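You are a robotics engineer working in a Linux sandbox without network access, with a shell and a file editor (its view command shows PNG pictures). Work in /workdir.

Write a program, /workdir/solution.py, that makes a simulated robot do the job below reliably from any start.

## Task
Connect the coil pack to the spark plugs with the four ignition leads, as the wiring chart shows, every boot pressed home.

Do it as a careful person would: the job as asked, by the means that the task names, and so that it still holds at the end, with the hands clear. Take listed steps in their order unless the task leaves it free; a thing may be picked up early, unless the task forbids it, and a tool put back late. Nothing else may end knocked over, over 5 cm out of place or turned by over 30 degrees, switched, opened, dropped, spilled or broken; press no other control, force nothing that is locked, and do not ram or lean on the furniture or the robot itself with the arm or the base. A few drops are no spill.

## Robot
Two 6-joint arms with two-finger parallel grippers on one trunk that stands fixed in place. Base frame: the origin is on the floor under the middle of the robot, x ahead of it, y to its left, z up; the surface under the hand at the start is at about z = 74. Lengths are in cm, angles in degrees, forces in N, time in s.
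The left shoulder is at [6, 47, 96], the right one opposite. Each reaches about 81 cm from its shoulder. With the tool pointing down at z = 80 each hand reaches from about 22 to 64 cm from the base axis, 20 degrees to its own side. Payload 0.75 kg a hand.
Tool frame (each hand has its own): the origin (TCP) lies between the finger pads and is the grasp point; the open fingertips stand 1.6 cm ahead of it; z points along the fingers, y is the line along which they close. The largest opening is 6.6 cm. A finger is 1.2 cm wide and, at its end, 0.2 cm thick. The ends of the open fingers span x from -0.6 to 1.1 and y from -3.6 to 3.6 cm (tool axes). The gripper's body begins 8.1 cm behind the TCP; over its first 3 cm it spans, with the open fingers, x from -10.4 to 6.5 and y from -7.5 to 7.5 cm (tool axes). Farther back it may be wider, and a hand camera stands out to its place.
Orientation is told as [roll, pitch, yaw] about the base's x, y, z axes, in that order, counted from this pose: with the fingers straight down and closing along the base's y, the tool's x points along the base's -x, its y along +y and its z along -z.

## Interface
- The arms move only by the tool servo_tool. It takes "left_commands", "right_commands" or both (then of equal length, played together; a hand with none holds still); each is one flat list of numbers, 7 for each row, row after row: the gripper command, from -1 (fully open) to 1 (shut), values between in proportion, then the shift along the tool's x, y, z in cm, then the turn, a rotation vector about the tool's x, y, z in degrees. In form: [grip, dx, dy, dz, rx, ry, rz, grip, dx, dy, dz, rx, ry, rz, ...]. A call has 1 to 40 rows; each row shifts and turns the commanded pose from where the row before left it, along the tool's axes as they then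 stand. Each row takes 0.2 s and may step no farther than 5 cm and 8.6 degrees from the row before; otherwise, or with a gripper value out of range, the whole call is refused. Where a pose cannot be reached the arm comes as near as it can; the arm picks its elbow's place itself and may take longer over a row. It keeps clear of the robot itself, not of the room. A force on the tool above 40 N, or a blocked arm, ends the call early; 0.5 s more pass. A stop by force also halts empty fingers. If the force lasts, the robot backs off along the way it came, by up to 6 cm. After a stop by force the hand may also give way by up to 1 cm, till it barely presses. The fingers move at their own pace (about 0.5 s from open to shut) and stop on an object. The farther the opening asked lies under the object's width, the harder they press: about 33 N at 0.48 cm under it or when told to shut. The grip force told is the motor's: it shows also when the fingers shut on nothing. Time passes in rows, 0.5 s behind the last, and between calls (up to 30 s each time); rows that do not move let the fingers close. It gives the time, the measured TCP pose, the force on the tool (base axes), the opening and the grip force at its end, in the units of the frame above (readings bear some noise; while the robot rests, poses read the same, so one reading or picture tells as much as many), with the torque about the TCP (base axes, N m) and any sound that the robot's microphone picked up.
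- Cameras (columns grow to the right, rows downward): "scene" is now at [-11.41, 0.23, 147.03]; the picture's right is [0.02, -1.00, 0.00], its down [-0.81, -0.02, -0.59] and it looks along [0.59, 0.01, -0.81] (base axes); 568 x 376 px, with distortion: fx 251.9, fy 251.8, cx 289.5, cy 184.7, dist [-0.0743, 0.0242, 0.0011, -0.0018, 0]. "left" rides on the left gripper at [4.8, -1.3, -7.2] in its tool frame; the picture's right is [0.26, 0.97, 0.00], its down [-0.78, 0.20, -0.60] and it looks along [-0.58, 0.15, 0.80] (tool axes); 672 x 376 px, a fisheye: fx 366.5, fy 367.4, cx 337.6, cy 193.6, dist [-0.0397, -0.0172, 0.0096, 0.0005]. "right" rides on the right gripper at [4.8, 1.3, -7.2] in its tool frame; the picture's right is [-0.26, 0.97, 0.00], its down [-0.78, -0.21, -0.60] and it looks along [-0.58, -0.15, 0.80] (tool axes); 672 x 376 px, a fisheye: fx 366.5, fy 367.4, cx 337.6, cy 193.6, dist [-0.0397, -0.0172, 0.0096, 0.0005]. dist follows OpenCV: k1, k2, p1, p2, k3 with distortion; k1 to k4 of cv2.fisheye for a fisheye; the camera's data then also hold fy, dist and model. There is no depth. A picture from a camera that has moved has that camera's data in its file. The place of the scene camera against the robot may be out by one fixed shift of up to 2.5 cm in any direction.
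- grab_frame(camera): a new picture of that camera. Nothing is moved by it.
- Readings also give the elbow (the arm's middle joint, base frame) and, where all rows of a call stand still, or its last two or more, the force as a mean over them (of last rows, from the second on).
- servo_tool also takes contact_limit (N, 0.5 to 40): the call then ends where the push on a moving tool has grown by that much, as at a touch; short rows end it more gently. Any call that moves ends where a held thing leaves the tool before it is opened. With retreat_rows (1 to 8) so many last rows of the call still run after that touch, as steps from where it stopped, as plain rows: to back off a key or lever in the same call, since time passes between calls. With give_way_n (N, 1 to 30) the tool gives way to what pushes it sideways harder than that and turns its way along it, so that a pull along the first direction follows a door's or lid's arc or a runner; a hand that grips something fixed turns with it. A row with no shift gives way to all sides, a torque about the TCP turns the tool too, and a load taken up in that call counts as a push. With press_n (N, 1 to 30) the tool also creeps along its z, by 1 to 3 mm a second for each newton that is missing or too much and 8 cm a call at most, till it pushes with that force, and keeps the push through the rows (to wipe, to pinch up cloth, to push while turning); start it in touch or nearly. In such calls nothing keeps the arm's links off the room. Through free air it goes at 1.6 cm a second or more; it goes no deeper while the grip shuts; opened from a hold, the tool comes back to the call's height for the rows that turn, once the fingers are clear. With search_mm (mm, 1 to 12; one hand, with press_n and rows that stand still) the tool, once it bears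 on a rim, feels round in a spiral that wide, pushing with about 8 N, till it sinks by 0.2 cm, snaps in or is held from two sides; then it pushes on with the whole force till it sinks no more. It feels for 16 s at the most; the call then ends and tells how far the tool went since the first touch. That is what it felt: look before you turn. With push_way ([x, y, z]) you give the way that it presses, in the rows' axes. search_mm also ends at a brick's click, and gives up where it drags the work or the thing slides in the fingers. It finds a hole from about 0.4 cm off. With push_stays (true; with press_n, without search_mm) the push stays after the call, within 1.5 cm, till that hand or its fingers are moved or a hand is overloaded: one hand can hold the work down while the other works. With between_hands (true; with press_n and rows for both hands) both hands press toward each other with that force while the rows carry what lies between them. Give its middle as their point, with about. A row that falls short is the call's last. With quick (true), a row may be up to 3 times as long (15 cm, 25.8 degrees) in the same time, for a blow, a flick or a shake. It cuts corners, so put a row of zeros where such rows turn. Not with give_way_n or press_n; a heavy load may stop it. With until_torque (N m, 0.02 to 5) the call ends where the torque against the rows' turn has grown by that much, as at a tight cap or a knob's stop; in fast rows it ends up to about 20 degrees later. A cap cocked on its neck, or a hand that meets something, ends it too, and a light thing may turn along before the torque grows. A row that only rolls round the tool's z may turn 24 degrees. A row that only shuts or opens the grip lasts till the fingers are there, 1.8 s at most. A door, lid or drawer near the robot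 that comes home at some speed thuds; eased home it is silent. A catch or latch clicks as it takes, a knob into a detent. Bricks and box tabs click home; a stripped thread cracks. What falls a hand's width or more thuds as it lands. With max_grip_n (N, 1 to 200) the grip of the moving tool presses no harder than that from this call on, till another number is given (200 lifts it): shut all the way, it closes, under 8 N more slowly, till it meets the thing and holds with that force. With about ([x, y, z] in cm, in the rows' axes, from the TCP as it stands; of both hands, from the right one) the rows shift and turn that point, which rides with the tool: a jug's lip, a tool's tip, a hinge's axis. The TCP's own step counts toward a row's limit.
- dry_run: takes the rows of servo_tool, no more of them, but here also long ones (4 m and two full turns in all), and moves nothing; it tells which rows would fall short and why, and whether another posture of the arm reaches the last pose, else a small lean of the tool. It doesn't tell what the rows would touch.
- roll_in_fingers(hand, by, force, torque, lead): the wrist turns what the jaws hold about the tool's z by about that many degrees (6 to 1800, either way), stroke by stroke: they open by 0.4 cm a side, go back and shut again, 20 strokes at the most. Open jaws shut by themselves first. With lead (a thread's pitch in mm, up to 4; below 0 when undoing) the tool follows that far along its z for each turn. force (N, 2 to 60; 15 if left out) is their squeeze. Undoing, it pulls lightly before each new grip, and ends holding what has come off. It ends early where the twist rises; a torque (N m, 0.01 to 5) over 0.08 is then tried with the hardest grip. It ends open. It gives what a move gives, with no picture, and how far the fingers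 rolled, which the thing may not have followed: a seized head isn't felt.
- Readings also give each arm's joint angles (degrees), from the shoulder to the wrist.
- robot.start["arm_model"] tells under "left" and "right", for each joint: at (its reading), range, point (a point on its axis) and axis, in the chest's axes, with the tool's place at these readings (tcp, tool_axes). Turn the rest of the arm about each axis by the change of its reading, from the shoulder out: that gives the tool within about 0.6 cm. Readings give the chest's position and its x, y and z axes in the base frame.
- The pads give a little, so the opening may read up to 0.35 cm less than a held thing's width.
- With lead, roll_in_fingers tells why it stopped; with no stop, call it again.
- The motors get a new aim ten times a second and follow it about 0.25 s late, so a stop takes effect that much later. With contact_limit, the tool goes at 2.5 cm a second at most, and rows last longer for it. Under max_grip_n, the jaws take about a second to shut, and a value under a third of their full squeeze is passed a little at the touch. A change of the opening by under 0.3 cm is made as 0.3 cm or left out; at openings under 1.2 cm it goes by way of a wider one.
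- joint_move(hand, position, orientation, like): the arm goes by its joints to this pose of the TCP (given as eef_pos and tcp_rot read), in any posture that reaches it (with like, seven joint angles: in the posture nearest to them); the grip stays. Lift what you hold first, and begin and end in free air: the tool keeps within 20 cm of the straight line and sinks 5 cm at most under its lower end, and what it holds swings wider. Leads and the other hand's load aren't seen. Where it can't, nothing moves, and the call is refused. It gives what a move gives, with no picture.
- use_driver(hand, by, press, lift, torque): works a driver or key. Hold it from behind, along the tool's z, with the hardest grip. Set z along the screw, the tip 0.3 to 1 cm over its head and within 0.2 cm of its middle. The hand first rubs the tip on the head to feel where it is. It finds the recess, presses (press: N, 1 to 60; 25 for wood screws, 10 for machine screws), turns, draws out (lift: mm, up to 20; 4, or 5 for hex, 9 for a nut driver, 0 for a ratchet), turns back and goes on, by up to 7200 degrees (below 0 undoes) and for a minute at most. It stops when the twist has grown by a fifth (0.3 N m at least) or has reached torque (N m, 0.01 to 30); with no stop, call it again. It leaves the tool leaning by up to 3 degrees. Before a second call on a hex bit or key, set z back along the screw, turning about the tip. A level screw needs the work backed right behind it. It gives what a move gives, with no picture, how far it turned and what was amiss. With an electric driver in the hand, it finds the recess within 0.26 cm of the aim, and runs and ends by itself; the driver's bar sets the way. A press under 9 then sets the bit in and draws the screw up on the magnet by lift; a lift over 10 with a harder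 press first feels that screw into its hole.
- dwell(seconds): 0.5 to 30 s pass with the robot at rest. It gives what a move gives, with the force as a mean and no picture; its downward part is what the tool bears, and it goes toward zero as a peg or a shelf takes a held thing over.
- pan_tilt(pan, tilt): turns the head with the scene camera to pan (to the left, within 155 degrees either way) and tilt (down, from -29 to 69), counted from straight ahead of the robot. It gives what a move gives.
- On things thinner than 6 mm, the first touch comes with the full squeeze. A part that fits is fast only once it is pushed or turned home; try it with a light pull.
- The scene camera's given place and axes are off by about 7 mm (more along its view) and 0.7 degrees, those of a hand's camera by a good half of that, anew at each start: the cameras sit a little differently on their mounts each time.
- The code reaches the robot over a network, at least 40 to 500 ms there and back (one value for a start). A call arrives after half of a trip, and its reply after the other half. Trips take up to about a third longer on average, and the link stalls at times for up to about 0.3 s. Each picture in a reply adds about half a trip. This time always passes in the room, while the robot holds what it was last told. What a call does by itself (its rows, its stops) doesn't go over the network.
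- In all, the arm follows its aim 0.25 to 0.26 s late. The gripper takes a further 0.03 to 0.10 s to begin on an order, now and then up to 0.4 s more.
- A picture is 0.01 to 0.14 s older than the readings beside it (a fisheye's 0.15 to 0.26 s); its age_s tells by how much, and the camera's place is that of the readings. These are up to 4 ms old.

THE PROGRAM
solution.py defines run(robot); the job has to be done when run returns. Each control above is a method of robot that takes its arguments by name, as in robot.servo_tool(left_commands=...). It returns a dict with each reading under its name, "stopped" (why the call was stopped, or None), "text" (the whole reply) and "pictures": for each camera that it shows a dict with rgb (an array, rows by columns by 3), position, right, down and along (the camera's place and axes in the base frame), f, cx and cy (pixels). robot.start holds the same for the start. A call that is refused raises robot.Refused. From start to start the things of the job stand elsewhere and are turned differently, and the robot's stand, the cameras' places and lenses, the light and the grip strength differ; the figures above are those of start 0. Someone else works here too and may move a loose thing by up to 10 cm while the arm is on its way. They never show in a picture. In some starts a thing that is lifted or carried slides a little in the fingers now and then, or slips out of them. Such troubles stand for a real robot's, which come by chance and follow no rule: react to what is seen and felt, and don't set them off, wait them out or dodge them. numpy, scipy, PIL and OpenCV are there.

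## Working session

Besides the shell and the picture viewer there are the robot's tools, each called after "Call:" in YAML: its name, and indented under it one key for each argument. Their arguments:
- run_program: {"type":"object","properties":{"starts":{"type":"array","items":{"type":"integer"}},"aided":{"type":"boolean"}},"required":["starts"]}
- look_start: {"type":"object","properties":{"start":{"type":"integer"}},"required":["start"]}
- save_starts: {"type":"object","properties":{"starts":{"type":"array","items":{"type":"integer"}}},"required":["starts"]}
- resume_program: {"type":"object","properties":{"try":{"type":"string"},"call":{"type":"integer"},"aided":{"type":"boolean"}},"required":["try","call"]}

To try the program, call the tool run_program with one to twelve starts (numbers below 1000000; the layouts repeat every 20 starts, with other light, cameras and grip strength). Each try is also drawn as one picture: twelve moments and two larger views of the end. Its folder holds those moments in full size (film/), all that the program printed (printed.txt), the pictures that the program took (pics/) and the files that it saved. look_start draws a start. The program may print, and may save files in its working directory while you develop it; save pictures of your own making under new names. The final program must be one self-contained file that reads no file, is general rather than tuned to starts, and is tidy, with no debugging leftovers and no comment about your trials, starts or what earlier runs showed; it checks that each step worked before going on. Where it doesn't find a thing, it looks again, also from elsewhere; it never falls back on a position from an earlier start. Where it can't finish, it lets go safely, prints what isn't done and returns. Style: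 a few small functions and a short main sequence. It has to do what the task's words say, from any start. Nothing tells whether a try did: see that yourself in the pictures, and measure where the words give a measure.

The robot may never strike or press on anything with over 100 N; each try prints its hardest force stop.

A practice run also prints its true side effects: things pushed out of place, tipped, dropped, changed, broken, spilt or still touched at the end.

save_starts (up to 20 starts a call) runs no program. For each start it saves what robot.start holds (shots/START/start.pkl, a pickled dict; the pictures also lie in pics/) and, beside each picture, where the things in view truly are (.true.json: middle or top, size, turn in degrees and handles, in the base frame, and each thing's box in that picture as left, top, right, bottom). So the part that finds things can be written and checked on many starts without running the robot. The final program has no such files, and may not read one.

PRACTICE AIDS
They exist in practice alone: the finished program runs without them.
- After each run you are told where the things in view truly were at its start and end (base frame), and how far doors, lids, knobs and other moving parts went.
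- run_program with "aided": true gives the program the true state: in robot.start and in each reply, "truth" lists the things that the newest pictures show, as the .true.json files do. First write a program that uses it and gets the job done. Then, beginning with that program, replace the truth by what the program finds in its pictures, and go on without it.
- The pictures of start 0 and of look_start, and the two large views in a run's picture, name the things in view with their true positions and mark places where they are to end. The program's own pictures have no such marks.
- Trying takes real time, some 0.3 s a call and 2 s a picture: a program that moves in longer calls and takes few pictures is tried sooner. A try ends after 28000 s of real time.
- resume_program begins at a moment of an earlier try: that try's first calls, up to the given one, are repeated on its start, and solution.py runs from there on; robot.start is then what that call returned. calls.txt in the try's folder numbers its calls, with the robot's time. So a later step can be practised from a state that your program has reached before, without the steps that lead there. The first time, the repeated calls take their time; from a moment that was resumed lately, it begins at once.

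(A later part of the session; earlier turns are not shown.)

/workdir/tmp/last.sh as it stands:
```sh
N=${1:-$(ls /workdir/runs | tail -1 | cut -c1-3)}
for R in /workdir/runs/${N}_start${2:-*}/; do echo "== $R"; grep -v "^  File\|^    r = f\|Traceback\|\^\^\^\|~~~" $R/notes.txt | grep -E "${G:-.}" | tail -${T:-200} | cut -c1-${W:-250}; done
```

```bash
cd /workdir; W=230 G='STEP|PRINT|MOVE|END|CAP|CRASH|survey|inspected|pressed|hoisted' sh tmp/last.sh 035 6
```

```text
== /workdir/runs/035_start6/
#58 t108 c7 STEP 2 False []
#77 t148 c28  survey 8 [black [30.2 22.5 75.1] [-1.    0.02 -0.01] s0.98 -> grey [33.5 17.6 74.7] [-1.    0.03 -0.  ] s0.78 n37 top75] False
#77 t148 c28  survey 8 [black [25.4 30.3 75.2] [-0.98 -0.2  -0.  ] s0.91 -> grey [29.6 26.3 74.6] [-0.98 -0.2  -0.02] s0.67 n37 top75] False
#88 t182 c29  hoisted [36.81 22.46 99.95] [-0.97  0.02 -0.26] head 177 pitch 77 q[35. 15. 83.  7. 93. 34.]
#118 t235 c32  pressed black 17 [ 0.05 -0.11 -4.88] [ 0.01 -0.   -1.  ] [1.6, 2.2, 14.3] true [-0.99 -0.25 -4.8 ] [-0.  0. -1.]
#144 t286 c39  inspected 2 19 [black [44.  -1.2 76.7] [ 0.  0. -1.] s0.50 -> grey [43.3 -4.8 81.5] [ 0.08  0.04 -1.  ] s0.59 n37 top102]
#144 t286 c39 STEP 2 False ['2']
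#188 t354 c43  pressed grey 17 [ 0.11  0.11 -1.51] [ 0.    0.02 -1.  ] [0.3, 1.5, 15.6] true [-1.02 -0.21 -1.36] [-0.  0. -1.]
#208 t392 c49 STEP 3 False ['2', 'D']
#228 t442 c66  survey 34 [black [ 29.6 -48.   75.2] [-0.72 -0.7  -0.01] s0.97 -> grey [ 35.1 -48.6  74.7] [-0.74 -0.67 -0.01] s0.81 n37 top75] True
#228 t442 c66  survey 34 [black [ 22.7 -27.2  75. ] [-0.98  0.19 -0.03] s0.94 -> grey [ 25.3 -31.4  74.6] [-0.96  0.26 -0.07] s0.63 n37 top76] True
#228 t442 c66  MOVE_LEAD
#236 t469 c71  hoisted [ 34.11 -43.24 100.65] [-0.7  -0.67 -0.26] head 49 pitch 90 q[  8. -13. 115.   0.  78. -36.]
#258 t520 c78 STEP 3 False ['2', 'D']
#277 t557 c93  survey 46 [black [ 26.7 -44.9  74.8] [-0.97 -0.22 -0.09] s0.99 -> grey [ 38.  -56.5  74.8] [-0.66 -0.75 -0.02] s0.56 n37 top76] True
#277 t557 c93  survey 46 [black [ 29.  -27.6  76.4] [-0.8   0.58  0.19] s0.84 -> grey [ 30.7 -33.   74.6] [-0.98  0.14 -0.13] s0.67 n37 top76] True
#277 t557 c93  MOVE_LEAD
#285 t586 c96  hoisted [ 33.19 -43.39 100.35] [-0.92 -0.21 -0.34] head -166 pitch 75 q[  9.  -5. 108.  -1.  92.  -4.]
#307 t638 c104 STEP 3 False ['2', 'D']
#326 t682 c117  survey 58 [black [ 26.7 -49.   74.7] [-0.98 -0.18 -0.09] s1.07 -> grey [ 36.7 -60.5  74.8] [-0.74 -0.67 -0.  ] s0.55 n37 top76] True
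#326 t682 c117  survey 58 [black [ 30.1 -29.2  75.9] [-0.69  0.71  0.13] s0.78 -> grey [ 30.8 -34.9  74.5] [-0.94  0.32 -0.12] s0.67 n37 top76] True
#326 t682 c117  MOVE_LEAD
#337 t709 c121  hoisted [ 32.92 -47.68 100.41] [-0.93 -0.17 -0.34] head -169 pitch 75 q[  1.  -6. 109.  -3.  92.  -9.]
#359 t760 c128 STEP 3 False ['2', 'D']
#379 t807 c142  survey 70 [black [ 26.9 -48.3  74.7] [-0.99 -0.08 -0.1 ] s0.95 -> grey [ 36.2 -61.   74.7] [-0.78 -0.63 -0.01] s0.53 n37 top76] True
#379 t807 c142  survey 70 [black [ 30.7 -30.1  75.8] [-0.68  0.73  0.09] s0.76 -> grey [ 36.2 -61.   74.7] [-0.78 -0.63 -0.01] s0.53 n39 top75] True
#379 t807 c142  MOVE_LEAD
#394 t832 c145 PRINT Setback: the right arm was stopped (stopped in row 1 (right hand): the force on the tool passed its limit at 40 N (the readings are from after the stop); the commanded pose is now the measured one)
#417 t886 c151 STEP 3 False ['2', 'D']
#437 t929 c164  survey 82 [black [ 27.  -48.3  74.7] [-0.99 -0.09 -0.1 ] s0.90 -> grey [ 36.2 -60.9  74.8] [-0.78 -0.62 -0.01] s0.72 n37 top76] True
#437 t929 c164  survey 82 [black [ 31.1 -29.7  75.9] [-0.65  0.75  0.1 ] s0.84 -> grey [ 31.1 -36.   74.6] [-0.94  0.31 -0.11] s0.74 n37 top76] True
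#437 t929 c164  MOVE_LEAD
#447 t958 c167  hoisted [ 33.39 -47.61 100.55] [-0.93 -0.08 -0.35] head -175 pitch 76 q[ -0.  -5. 108.  -1.  92.  -5.]
#469 t1007 c175 STEP 3 False ['2', 'D']
#488 t1040 c190  survey 94 [black [ 31.3 -31.1  75.9] [-0.65  0.75  0.09] s0.97 -> grey [ 31.5 -36.7  74.6] [-0.93  0.35 -0.12] s0.72 n37 top76] True
#488 t1040 c190  survey 94 [black [ 26.8 -48.   74.8] [-1.    0.   -0.09] s0.97 -> grey [ 34.9 -61.3  74.8] [-0.83 -0.56  0.  ] s0.63 n37 top76] True
#488 t1040 c190  MOVE_LEAD
#496 t1066 c194  hoisted [ 33.52 -47.98 100.6 ] [-0.94  0.   -0.34] head -180 pitch 75 q[ -2.  -5. 107.  -0.  93.  -1.]
#518 t1119 c201 STEP 3 False ['2', 'D']
#538 t1158 c215  survey 106 [black [ 30.3 -27.2  74.7] [-0.99  0.09 -0.11] s0.95 -> grey [ 36.8 -35.6  76.3] [-0.9  -0.44  0.06] s0.80 n38 top76] True
#538 t1158 c215  survey 106 [black [ 32.4 -31.7  75.6] [-1.    0.08  0.05] s0.84 -> grey [ 36.8 -35.6  76.3] [-0.9  -0.44  0.06] s0.80 n36 top76] True
#538 t1158 c215  MOVE_LEAD
#547 t1180 c218  hoisted [ 36.58 -28.01 100.55] [-0.93  0.08 -0.35] head -17 pitch 64 q[ 44.  -7. 113. -26.  63.  60.]
#569 t1232 c224 STEP 3 False ['2', 'D']
#588 t1263 c238  survey 118 [black [ 27.7 -41.   74.7] [-0.87  0.49 -0.1 ] s0.99 -> grey [ 45.9 -36.5  74.7] [ 0.33  0.94 -0.09] s0.44 n37 top76] True
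#588 t1263 c238  survey 118 [black [ 32.2 -31.5  75.8] [-0.78  0.62  0.09] s0.79 -> None n37 top76] True
#588 t1263 c238  MOVE_LEAD
#596 t1292 c241  hoisted [ 33.56 -44.24 100.56] [-0.82  0.45 -0.35] head 146 pitch 75 q[ -0.  -7. 109.   8.  89.  27.]
#618 t1342 c248 STEP 3 False ['2', 'D']
#637 t1385 c261  survey 130 [black [ 31.1 -27.6  75. ] [-1.    0.01 -0.03] s0.82 -> grey [ 35.9 -35.7  74.7] [-0.98 -0.19 -0.  ] s0.71 n37 top75] False
#637 t1385 c261  survey 130 [black [ 30.4 -32.9  75.7] [-0.76  0.65  0.07] s0.65 -> grey [ 31.5 -38.6  74.4] [-0.97  0.2  -0.15] s0.43 n37 top76] False
#650 t1415 c262  hoisted [ 38.14 -27.99 100.59] [-0.96  0.01 -0.28] head 161 pitch 66 q[22. 15. 84. 16. 99. 18.]
#676 t1471 c266  pressed black 17 [-0.03  0.09 -4.9 ] [ 0.01  0.02 -1.  ] [-6.8, -3.6, 14.5] true [-1.02 -0.25 -4.8 ] [ 0. -0. -1.]
#702 t1537 c277  inspected 3 141 [black [44.  -8.2 76.8] [ 0.01  0.01 -1.  ] s0.57 -> grey [47.  -5.8 81.4] [-0.03 -0.01 -1.  ] s0.45 n37 top102]
#702 t1537 c277 STEP 1 False ['2', '3', 'D']
#721 t1580 c291  survey 147 [black [25.3 30.3 75.2] [-0.98 -0.2   0.01] s1.02 -> grey [29.6 26.3 74.6] [-0.98 -0.2  -0.02] s0.66 n37 top75] False
#733 t1608 c292  hoisted [ 31.68  31.97 100.34] [-0.95 -0.19 -0.25] head -171 pitch 82 q[ 27.  -6. 109.   5.  84.  38.]
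#765 t1667 c295  pressed black 17 [ 0.   -0.21 -4.89] [ 0.02 -0.01 -1.  ] [2.7, -3.8, 13.9] true [-0.97 -0.25 -4.8 ] [-0.  0. -1.]
#806 t1766 c321  inspected 3 163 [black [44.  -8.3 76.8] [ 0.01  0.01 -1.  ] s0.51 -> grey [47.  -5.8 81.5] [-0.03 -0.   -1.  ] s0.47 n37 top102]
#806 t1766 c321  inspected 1 163 [black [44.   5.7 76.8] [ 0. -0. -1.] s0.43 -> grey [40.8  3.8 81.5] [ 0.05  0.01 -1.  ] s0.50 n37 top102]
#806 t1766 c321 STEP 1 False ['1', '2', '3', 'D']
#845 t1829 c326  pressed grey 13 [ 0.13  0.12 -1.46] [ 0.02  0.   -1.  ] [-0.9, 1.2, 14.2] true [-1.03 -0.19 -1.36] [-0.01  0.01 -1.  ]
#892 t1952 c352  inspected 3 180 [black [44.  -8.3 76.7] [ 0.01 -0.   -1.  ] s0.48 -> grey [47.  -5.8 81.5] [-0.03  0.01 -1.  ] s0.44 n37 top102]
#892 t1952 c352 STEP 4 False ['1', '2', '3', 'B', 'D']
#911 t1994 c363  survey 186 [black [ 30.3 -32.9  75.7] [-0.76  0.65  0.07] s0.77 -> grey [ 31.4 -38.5  74.5] [-0.96  0.21 -0.16] s0.69 n37 top77] False
#923 t2016 c364  hoisted [ 35.18 -37.56 100.84] [-0.75  0.64 -0.17] head -169 pitch 69 q[17.  5. 97.  2. 99. 62.]
#947 t2076 c368  pressed black 17 [-0.04  0.15 -4.88] [ 0.    0.01 -1.  ] [-7.7, -0.4, 16.6] true [-1.04 -0.25 -4.8 ] [-0.  0. -1.]
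#999 t2211 c402  inspected 3 205 [black [44.  -8.2 76.7] [ 0.01  0.01 -1.  ] s0.56 -> grey [47.  -5.8 81.5] [-0.03  0.   -1.  ] s0.55 n37 top102]
#999 t2211 c402  inspected 4 205 [black [ 44.  -15.2  76.8] [-0.  0. -1.] s0.43 -> None n37 top100]
#999 t2211 c402 STEP 4 False ['1', '2', '3', '4', 'B', 'D']
#999 t2211 c402 PRINT Setback: the short grey boot is not in sight
#1039 t2305 c429  inspected 3 217 [black [44.  -8.2 76.8] [ 0.    0.01 -1.  ] s0.54 -> grey [47.  -5.8 81.5] [-0.03 -0.01 -1.  ] s0.46 n37 top102]
#1039 t2305 c429  inspected 4 217 [black [ 44.1 -15.2  76.8] [ 0.01  0.   -1.  ] s0.49 -> grey [ 37.1 -18.   74.5] [ 0.06  0.18 -0.98] s0.43 n37 top97]
#1039 t2305 c429 STEP 4 False ['1', '2', '3', '4', 'B', 'D']
#1080 t2370 c433  pressed grey 13 [ 0.08 -0.05 -1.5 ] [ 0.02  0.01 -1.  ] [-0.8, 1.1, 14.3] true [-0.99 -0.21 -1.36] [-0.  0. -1.]
#1124 t2472 c463  inspected 3 234 [black [44.  -8.2 76.7] [ 0.01  0.01 -1.  ] s0.49 -> grey [47.  -5.8 81.5] [-0.02  0.01 -1.  ] s0.50 n37 top102]
#1124 t2472 c463 STEP 3 False ['1', '2', '3', '4', 'A', 'B', 'D']
#1124 t2472 c463 CAP ['1', '2', '3', '4', 'A', 'B', 'D']
```

```bash
cd /workdir; W=230 G='STEP|PRINT|MOVE|END|CAP|CRASH|survey|inspected|pressed|hoisted' sh tmp/last.sh 035 4
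```

```text
== /workdir/runs/035_start4/
#58 t126 c8 STEP 2 False []
#77 t169 c23  survey 8 [black [42.4 21.2 75.1] [-1.    0.03 -0.01] s0.83 -> grey [45.6 16.3 74.7] [-1.    0.04 -0.01] s0.69 n37 top75] False
#77 t169 c23  survey 8 [black [41.4 34.5 75.2] [-0.99  0.1  -0.  ] s0.71 -> grey [44.3 29.4 74.7] [-0.99  0.11 -0.01] s0.53 n37 top75] False
#92 t202 c24  hoisted [47.79 33.95 99.72] [-0.97  0.1  -0.23] head 172 pitch 75 q[ 16.  27.  65.   2. 103.  11.]
#119 t266 c27  pressed black 20 [ 0.07 -0.07 -4.85] [ 0.01 -0.01 -1.  ] [4.4, -1.3, 15.0] true [-0.02 -0.25 -4.8 ] [-0.  0. -1.]
#145 t326 c36  inspected 2 19 [black [53.  -1.3 76.7] [ 0.  0. -1.] s0.51 -> grey [52.2 -5.  81.5] [ 0.07  0.02 -1.  ] s0.55 n37 top102]
#145 t326 c36 STEP 2 False ['2']
#185 t397 c40  pressed grey 13 [ 0.11  0.13 -1.46] [ 0.01 -0.   -1.  ] [-2.7, 0.1, 17.1] true [-0.06 -0.19 -1.36] [-0.  0. -1.]
#205 t442 c46 STEP 3 False ['2', 'D']
#236 t526 c68  survey 38 [black [ 40.9 -27.5  75.1] [-1.    0.05 -0.01] s0.87 -> None n37 top75] False
#236 t526 c68  survey 38 [black [ 29.  -41.7  75.1] [-1.    0.08 -0.01] s0.79 -> grey [ 32.  -46.8  74.6] [-1.    0.08 -0.01] s0.45 n37 top75] False
#246 t546 c69  hoisted [ 35.7  -42.47  99.93] [-0.96  0.07 -0.26] head 176 pitch 66 q[  6.   6.  98.   4. 100.  10.]
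#277 t617 c73  pressed black 20 [ 0.06  0.07 -4.83] [ 0.02  0.   -1.  ] [-5.1, 1.1, 14.3] true [-0.05 -0.25 -4.8 ] [-0. -0. -1.]
#303 t681 c83  inspected 3 49 [black [53.1 -8.2 76.8] [ 0.  0. -1.] s0.51 -> grey [56.9 -7.5 81.5] [-0.02  0.03 -1.  ] s0.50 n37 top102]
#303 t681 c83 STEP 3 False ['2', '3', 'D']
#345 t755 c90 PRINT Setback: the right hand has no room to plug in the short grey boot
#386 t868 c105  inspected 3 69 [black [53.1 -8.3 76.9] [ 0.01  0.01 -1.  ] s0.49 -> grey [56.2 -9.5 81.6] [-0.1  -0.17 -0.98] s0.54 n37 top102]
#386 t868 c105 STEP 3 False ['2', '3', 'D']
#429 t955 c108  pressed grey 17 [ 0.09  0.08 -1.5 ] [ 0.01  0.   -1.  ] [3.1, 5.0, 12.7] true [-0.05 -0.19 -1.36] [-0. -0. -1.]
#449 t1009 c118 STEP 1 False ['2', '3', 'C', 'D']
#468 t1051 c129  survey 84 [black [42.3 21.1 75.2] [-1.    0.03  0.  ] s1.00 -> grey [45.6 16.3 74.8] [-1.    0.04  0.01] s0.85 n37 top75] False
#477 t1076 c130  hoisted [ 49.12  21.58 100.07] [-0.97  0.03 -0.23] head -138 pitch 78 q[26. 34. 53. 11. 98. 23.]
#506 t1149 c134  pressed black 20 [ 0.15 -0.21 -5.07] [ 0.03 -0.03 -1.  ] [8.1, -7.1, 13.9] true [-0.01 -0.19 -4.8 ] [-0.01  0.02 -1.  ]
#532 t1219 c151  inspected 1 95 [black [53.   5.7 76.8] [ 0.01 -0.01 -1.  ] s0.45 -> grey [50.   3.5 81.5] [ 0.07 -0.01 -1.  ] s0.67 n37 top102]
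#532 t1219 c151 STEP 1 False ['1', '2', '3', 'C', 'D']
#584 t1326 c155  pressed grey 30 [ 0.1  -0.33 -1.87] [ 0.   -0.05 -1.  ] [-0.2, 2.6, 14.7] true [-0.03 -0.19 -1.36] [ 0.  0. -1.]
#604 t1386 c168 STEP 4 False ['1', '2', '3', 'B', 'C', 'D']
#635 t1450 c185  survey 114 [black [ 41.  -27.5  75.2] [-1.    0.05  0.01] s0.90 -> None n37 top78] False
#647 t1473 c186  hoisted [ 47.64 -28.25  99.9 ] [-0.97  0.06 -0.24] head 149 pitch 81 q[21. 24. 69.  7. 93. 23.]
#678 t1538 c189  pressed black 17 [-0.14  0.11 -4.82] [-0.01 -0.   -1.  ] [-4.1, 0.9, 13.2] true [-0.09 -0.25 -4.8 ] [-0. -0. -1.]
#731 t1682 c224  inspected 4 134 [black [ 53.1 -15.2  76.7] [-0. -0. -1.] s0.45 -> None n37 top95]
#731 t1682 c224 STEP 4 False ['1', '2', '3', '4', 'B', 'C', 'D']
#731 t1682 c224 PRINT Setback: the short grey boot is not in sight
#795 t1851 c268  inspected 4 154 [black [ 53.1 -15.2  76.8] [-0. -0. -1.] s0.52 -> None n37 top95]
#795 t1851 c268 STEP 4 False ['1', '2', '3', '4', 'B', 'C', 'D']
#795 t1851 c268 PRINT Setback: the short grey boot is not in sight
#847 t1972 c296  inspected 4 170 [black [ 53.1 -15.2  76.8] [-0.01  0.   -1.  ] s0.54 -> None n37 top97]
#847 t1972 c296 STEP 4 False ['1', '2', '3', '4', 'B', 'C', 'D']
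#847 t1972 c296 PRINT Setback: the short grey boot is not in sight
#908 t2122 c338  inspected 4 189 [black [ 53.1 -15.3  76.8] [ 0.  0. -1.] s0.51 -> None n37 top95]
#908 t2122 c338 STEP 4 True ['1', '2', '3', '4', 'B', 'C', 'D']
#908 t2122 c338  MOVE_END
#911 t2129 c339 PRINT Setback: the piece of cable is no longer where it was
#987 t2334 c388  inspected 4 212 [black [ 53.1 -15.3  76.8] [ 0. -0. -1.] s0.52 -> None n37 top95]
#987 t2334 c388 STEP 4 False ['1', '2', '3', '4', 'B', 'C', 'D']
#987 t2334 c388 PRINT Setback: the short grey boot is not in sight
#1024 t2429 c421  inspected 4 223 [black [ 53.1 -15.2  76.8] [ 0.  0. -1.] s0.49 -> None n37 top94]
#1024 t2429 c421 STEP 4 False ['1', '2', '3', '4', 'B', 'C', 'D']
#1024 t2429 c421 CAP ['1', '2', '3', '4', 'B', 'C', 'D']
```

```bash
cd /workdir; W=230 G='STEP|PRINT|MOVE|END|CAP|CRASH|survey|inspected|pressed|hoisted' sh tmp/last.sh 035 13 | tail -45; cat tmp/v.py; cat tmp/ends.py
```

```text
#557 t1063 c156  inspected 1 92 [black [48.2 15.5 76.8] [ 0.   -0.01 -1.  ] s0.46 -> None n37 top99]
#557 t1063 c156 STEP 1 False ['1', '2', '3', 'C', 'D']
#557 t1063 c156 PRINT Setback: the short grey boot is not in sight
#594 t1151 c186  inspected 1 103 [black [48.2 15.5 76.8] [ 0.   -0.02 -1.  ] s0.53 -> None n37 top99]
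#594 t1151 c186 STEP 1 False ['1', '2', '3', 'C', 'D']
#594 t1151 c186 PRINT Setback: the short grey boot is not in sight
#631 t1234 c213  inspected 1 114 [black [48.2 15.4 76.8] [ 0.   -0.02 -1.  ] s0.58 -> None n37 top88]
#631 t1234 c213 STEP 1 False ['1', '2', '3', 'C', 'D']
#631 t1234 c213 PRINT Setback: the short grey boot is not in sight
#668 t1322 c243  inspected 1 125 [black [48.2 15.4 76.8] [ 0.   -0.02 -1.  ] s0.53 -> None n37 top105]
#668 t1322 c243 STEP 1 True ['1', '2', '3', 'C', 'D']
#668 t1322 c243  MOVE_END
#671 t1330 c244 PRINT Setback: the piece of cable is no longer where it was
#700 t1399 c260  inspected 1 133 [black [48.2 15.5 76.8] [-0.   -0.02 -1.  ] s0.42 -> None n37 top99]
#700 t1399 c260 STEP 1 False ['1', '2', '3', 'C', 'D']
#700 t1399 c260 PRINT Setback: the short grey boot is not in sight
#739 t1503 c291  inspected 1 144 [black [48.2 15.5 76.8] [-0.   -0.01 -1.  ] s0.50 -> None n37 top88]
#739 t1503 c291 STEP 1 False ['1', '2', '3', 'C', 'D']
#739 t1503 c291 PRINT Setback: the short grey boot is not in sight
#776 t1594 c321  inspected 1 155 [black [48.2 15.5 76.8] [-0.   -0.01 -1.  ] s0.58 -> grey [70.5 -9.5 92.2] [ 0.33 -0.79  0.51] s0.33 n37 top92]
#776 t1594 c321 STEP 1 False ['1', '2', '3', 'C', 'D']
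#776 t1594 c321  MOVE_END
#779 t1602 c322 PRINT Setback: the piece of cable is no longer where it was
#829 t1726 c356  inspected 1 170 [black [48.2 15.5 76.8] [-0.01 -0.01 -1.  ] s0.39 -> None n37 top90]
#829 t1726 c356 STEP 1 True ['1', '2', '3', 'C', 'D']
#829 t1726 c356  MOVE_END
#832 t1733 c357 PRINT Setback: the piece of cable is no longer where it was
#876 t1835 c379  inspected 1 183 [black [48.2 15.5 76.8] [-0.   -0.02 -1.  ] s0.50 -> None n37 top99]
#876 t1835 c379 STEP 4 False ['1', '2', '3', 'C', 'D']
#895 t1877 c390  survey 189 [black [ 41.1 -28.5  75.2] [-0.93  0.37 -0.01] s0.97 -> grey [ 42.5 -34.2  74.8] [-0.93  0.37 -0.01] s0.73 n37 top75] False
#906 t1903 c390  hoisted [ 47.44 -31.45  99.78] [-0.9   0.36 -0.25] head 162 pitch 76 q[17. 25. 68.  8. 98. 40.]
#937 t1972 c394  pressed black 20 [ 0.37  0.44 -5.01] [ 0.04  0.03 -1.  ] [-0.4, 3.7, 17.1] true [-0.11  0.03 -4.8 ] [-0. -0. -1.]
#986 t2100 c426  inspected 1 207 [black [48.2 15.4 76.8] [ 0.   -0.01 -1.  ] s0.54 -> None n37 top99]
#986 t2100 c426  inspected 4 207 [black [48.1 -5.5 76.9] [ 0.01 -0.   -1.  ] s0.55 -> grey [51.7 -6.1 81.5] [-0.03  0.01 -1.  ] s0.61 n37 top102]
#986 t2100 c426 STEP 4 False ['1', '2', '3', '4', 'C', 'D']
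#1027 t2177 c429  pressed grey 20 [ 0.05  0.07 -1.49] [ 0.    0.01 -1.  ] [4.4, 10.6, 13.8] true [-0.23 -0.04 -1.36] [-0.02 -0.   -1.  ]
#1053 t2240 c448  inspected 1 218 [black [48.2 15.5 76.8] [-0.   -0.02 -1.  ] s0.45 -> None n37 top87]
#1053 t2240 c448 STEP 1 False ['1', '2', '3', '4', 'A', 'C', 'D']
#1053 t2240 c448 PRINT Setback: the short grey boot is not in sight
#1099 t2353 c492  inspected 1 232 [black [48.2 15.5 76.8] [ 0.   -0.01 -1.  ] s0.48 -> None n37 top99]
#1099 t2353 c492 STEP 1 False ['1', '2', '3', '4', 'A', 'C', 'D']
#1099 t2353 c492 PRINT Setback: the short grey boot is not in sight
#1136 t2450 c529  inspected 1 243 [black [48.2 15.5 76.8] [-0.   -0.01 -1.  ] s0.48 -> None n37 top99]
#1136 t2450 c529 STEP 1 False ['1', '2', '3', '4', 'A', 'C', 'D']
#1136 t2450 c529 CAP ['1', '2', '3', '4', 'A', 'C', 'D']
# v.py run tag [k] : show the views of the k-th log entry with this tag, cropped
exec(open('/workdir/dev/load.py').read())
run,tag=sys.argv[1:3];k=int(sys.argv[3]) if len(sys.argv)>3 else -1;nv=int(sys.argv[4]) if len(sys.argv)>4 else 4
D=load(run);L=[l for l in D['log'] if l['tag']==tag][k];V=D['views'][L['upto']-nv:L['upto']]
leads=unplain(L.get('leads',[]));boots=[b for b in unplain(L.get('boots',[]))+[x for l in leads for x in (l.black,l.grey)] if b]
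for v in V:print(v.side,v.eye)
save('/workdir/tmp/a.png',tile([pic(v,boots,[l.cable for l in leads]) for v in V],2))
import sys,cv2,numpy as np
ims=[cv2.imread(f'/workdir/runs/{r}/film.png')[600:] for r in sys.argv[1:]]
cv2.imwrite('/workdir/tmp/a.png',np.vstack(ims))
```

View /workdir/runs/035_start4/film.png

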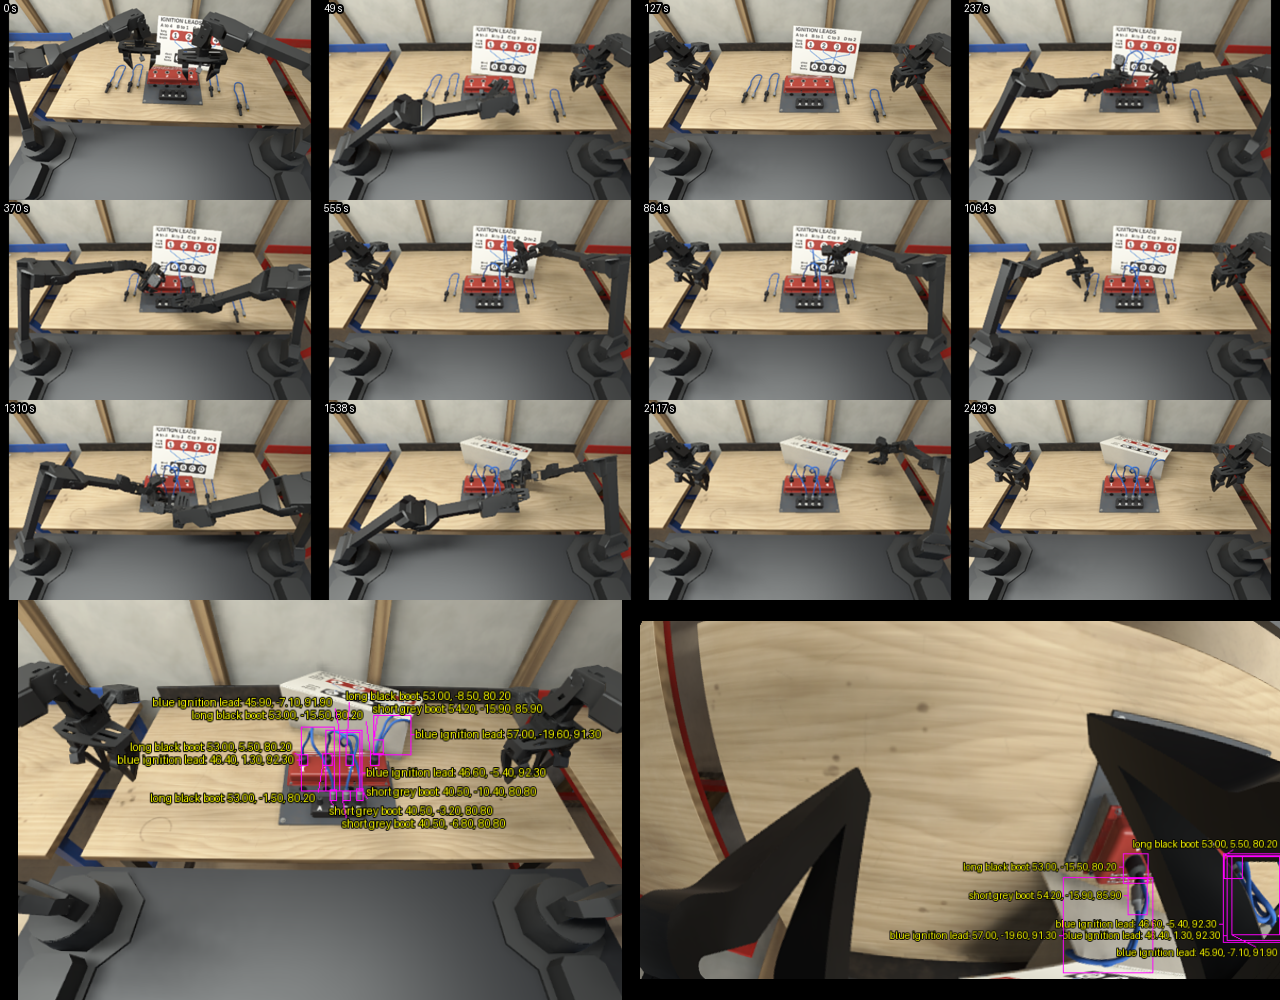

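View /workdir/runs/035_start13/film.png

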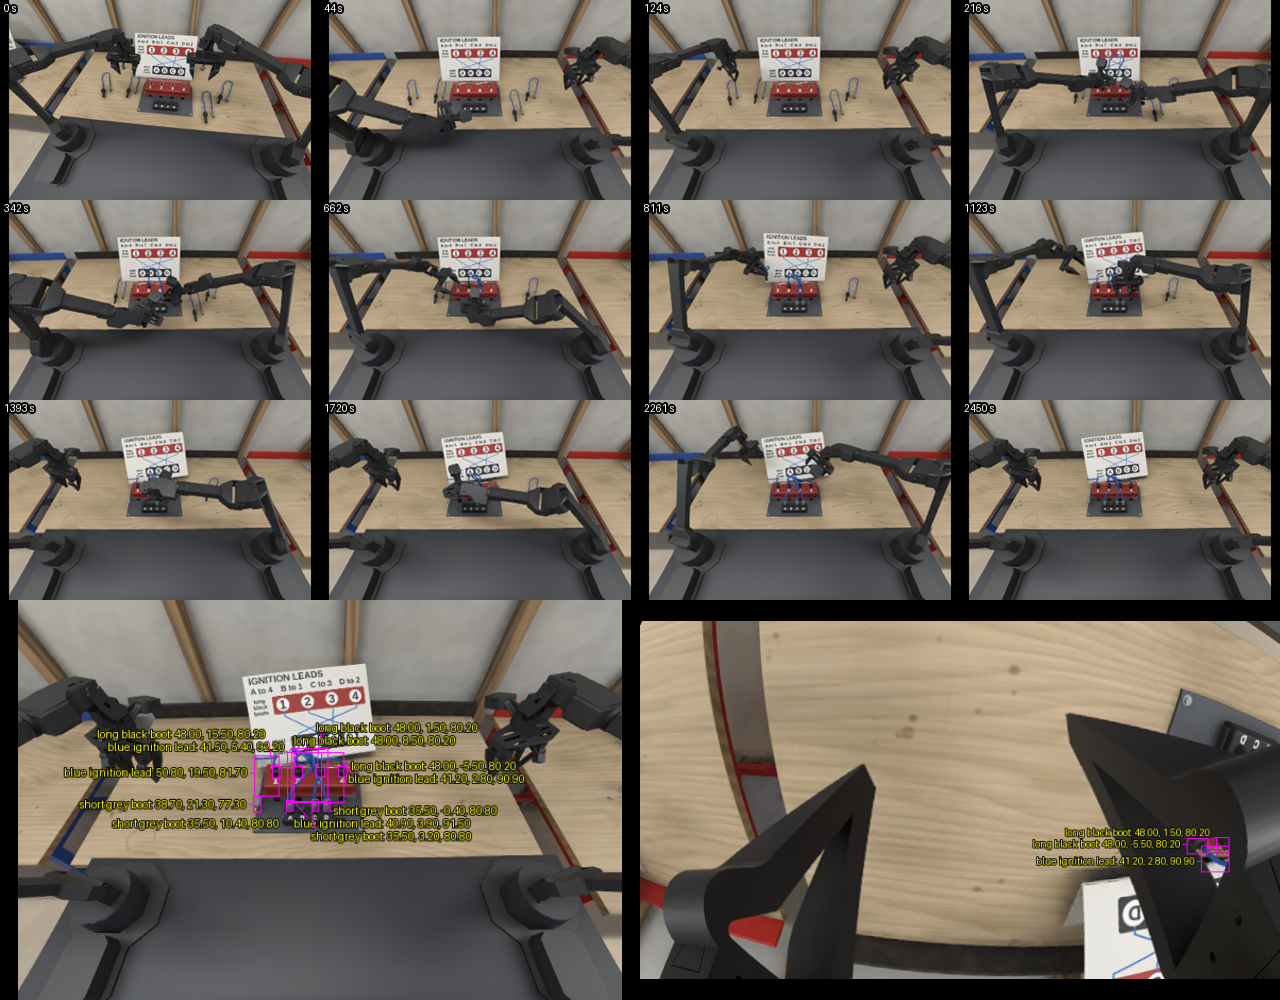

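```bash
cd /workdir; W=250 sh tmp/last.sh 035 4 | grep -E "^#(58|6[0-9][0-9]) "; ls runs/035_start4/film; python tmp/v.py 035_start4 survey 3 6; grep -n "CHART_BOX\|def chart_pose" -A3 src/20_engine.py | head -40
```

```text
#602 t1361 c159  in_hole black 104 [ 0.02 -0.01 -4.68] [ 0.01 -0.   -1.  ] 0.48
#602 t1361 c161  in_hole grey 104 [-0.03 -0.01 -1.35] [-0.01 -0.01 -1.  ] 0.47
#602 t1361 c163  in_hole black 104 [ 0.03 -0.01 -4.72] [ 0.01 -0.   -1.  ] 0.38
#602 t1361 c164  in_hole grey 104 [-0.02  0.   -1.38] [-0. -0. -1.] 0.41
#602 t1361 c166  in_hole black 104 [-0.01  0.01 -4.63] [ 0.01  0.01 -1.  ] 0.41
#602 t1361 c168  in_hole grey 104 [-0.03 -0.   -1.38] [-0.02 -0.02 -1.  ] 0.43
#604 t1386 c168 STEP 4 False ['1', '2', '3', 'B', 'C', 'D']
#635 t1450 c185  survey 114 [black [ 41.  -27.5  75.2] [-1.    0.05  0.01] s0.90 -> None n37 top78] False
#635 t1450 c185  plan right black 1.8 head 165 pitch 67 q[19. 51. 72. 13. 77. 16.] [0.93 0.   0.37] 0.7
#638 t1458 c186  again 115 [-0.15  0.03 -0.19] [-0. -0.  0.] 0.95
#646 t1468 c186  took [-0.04  0.07  0.01] w 1.6 33.0
#647 t1473 c186  hoisted [ 47.64 -28.25  99.9 ] [-0.97  0.06 -0.24] head 149 pitch 81 q[21. 24. 69.  7. 93. 23.]
#647 t1473 c187   route right 41 clear [ 4.64 11.73  3.65] ease 26 strain 0.0 top 100 roll -0.0 0.6
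#650 t1486 c187  carried head 79 pitch 22 q[  16.   36.   94.   88.   55. -123.] [-0.01 -0.55  1.74] w 1.6
#658 t1500 c189  measured 118 [-0.13  0.15  0.08] [ 0.01  0.01 -0.02] 0.66 at [-0.05 -0.16  1.83] [-0.03 -0.02 -1.  ] true [ 0.07 -0.46  1.8 ] [-0.01 -0.03 -1.  ]
#675 t1523 c189  entered True [-0.12  0.13 -2.61] [-0.01 -0.   -1.  ] [0.1, -1.1, 8.4] true [-0.11 -0.3  -2.6 ] [-0.01 -0.02 -1.  ]
#677 t1533 c189    call servo_tool {'press_n': 17, 'give_way_n': 1} {'heard': 'snap'} 
#678 t1538 c189  pressed black 17 [-0.14  0.11 -4.82] [-0.01 -0.   -1.  ] [-4.1, 0.9, 13.2] true [-0.09 -0.25 -4.8 ] [-0. -0. -1.]
#696 t1574 c195  in_hole black 123 [ 0.01  0.   -4.7 ] [ 0.01  0.   -1.  ] 0.32
00_0s.png
01_49s.png
02_127s.png
03_237s.png
04_370s.png
05_555s.png
06_864s.png
07_1064s.png
08_1310s.png
09_1538s.png
10_2117s.png
11_2429s.png
right [ 43.32 -28.97  93.55]
right [ 46.72 -30.38  91.63]
right [ 39.05 -33.72  85.4 ]
right [ 37.84 -30.23  87.48]
right [ 39.49 -39.62  86.6 ]
right [ 41.38 -34.74  85.45]
150:CHART_BOX = np.array([[[0, -21, 0], [8, 21, 30]]])
151-CHART_DOTS = np.array([[0, 9.25 - 8.3 * i, 20.0] for i in range(4)] + [[0, 5.3 - 5.85 * i, 6.3] for i in range(4)])
152-
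153-
154:def chart_pose(place):
155-    x, y, yaw = np.moveaxis(place, -1, 0)
156-    return pose(spin(2, yaw) @ spin(1, 28), np.stack([x, y, TABLE + 0 * x], -1))
157-
```

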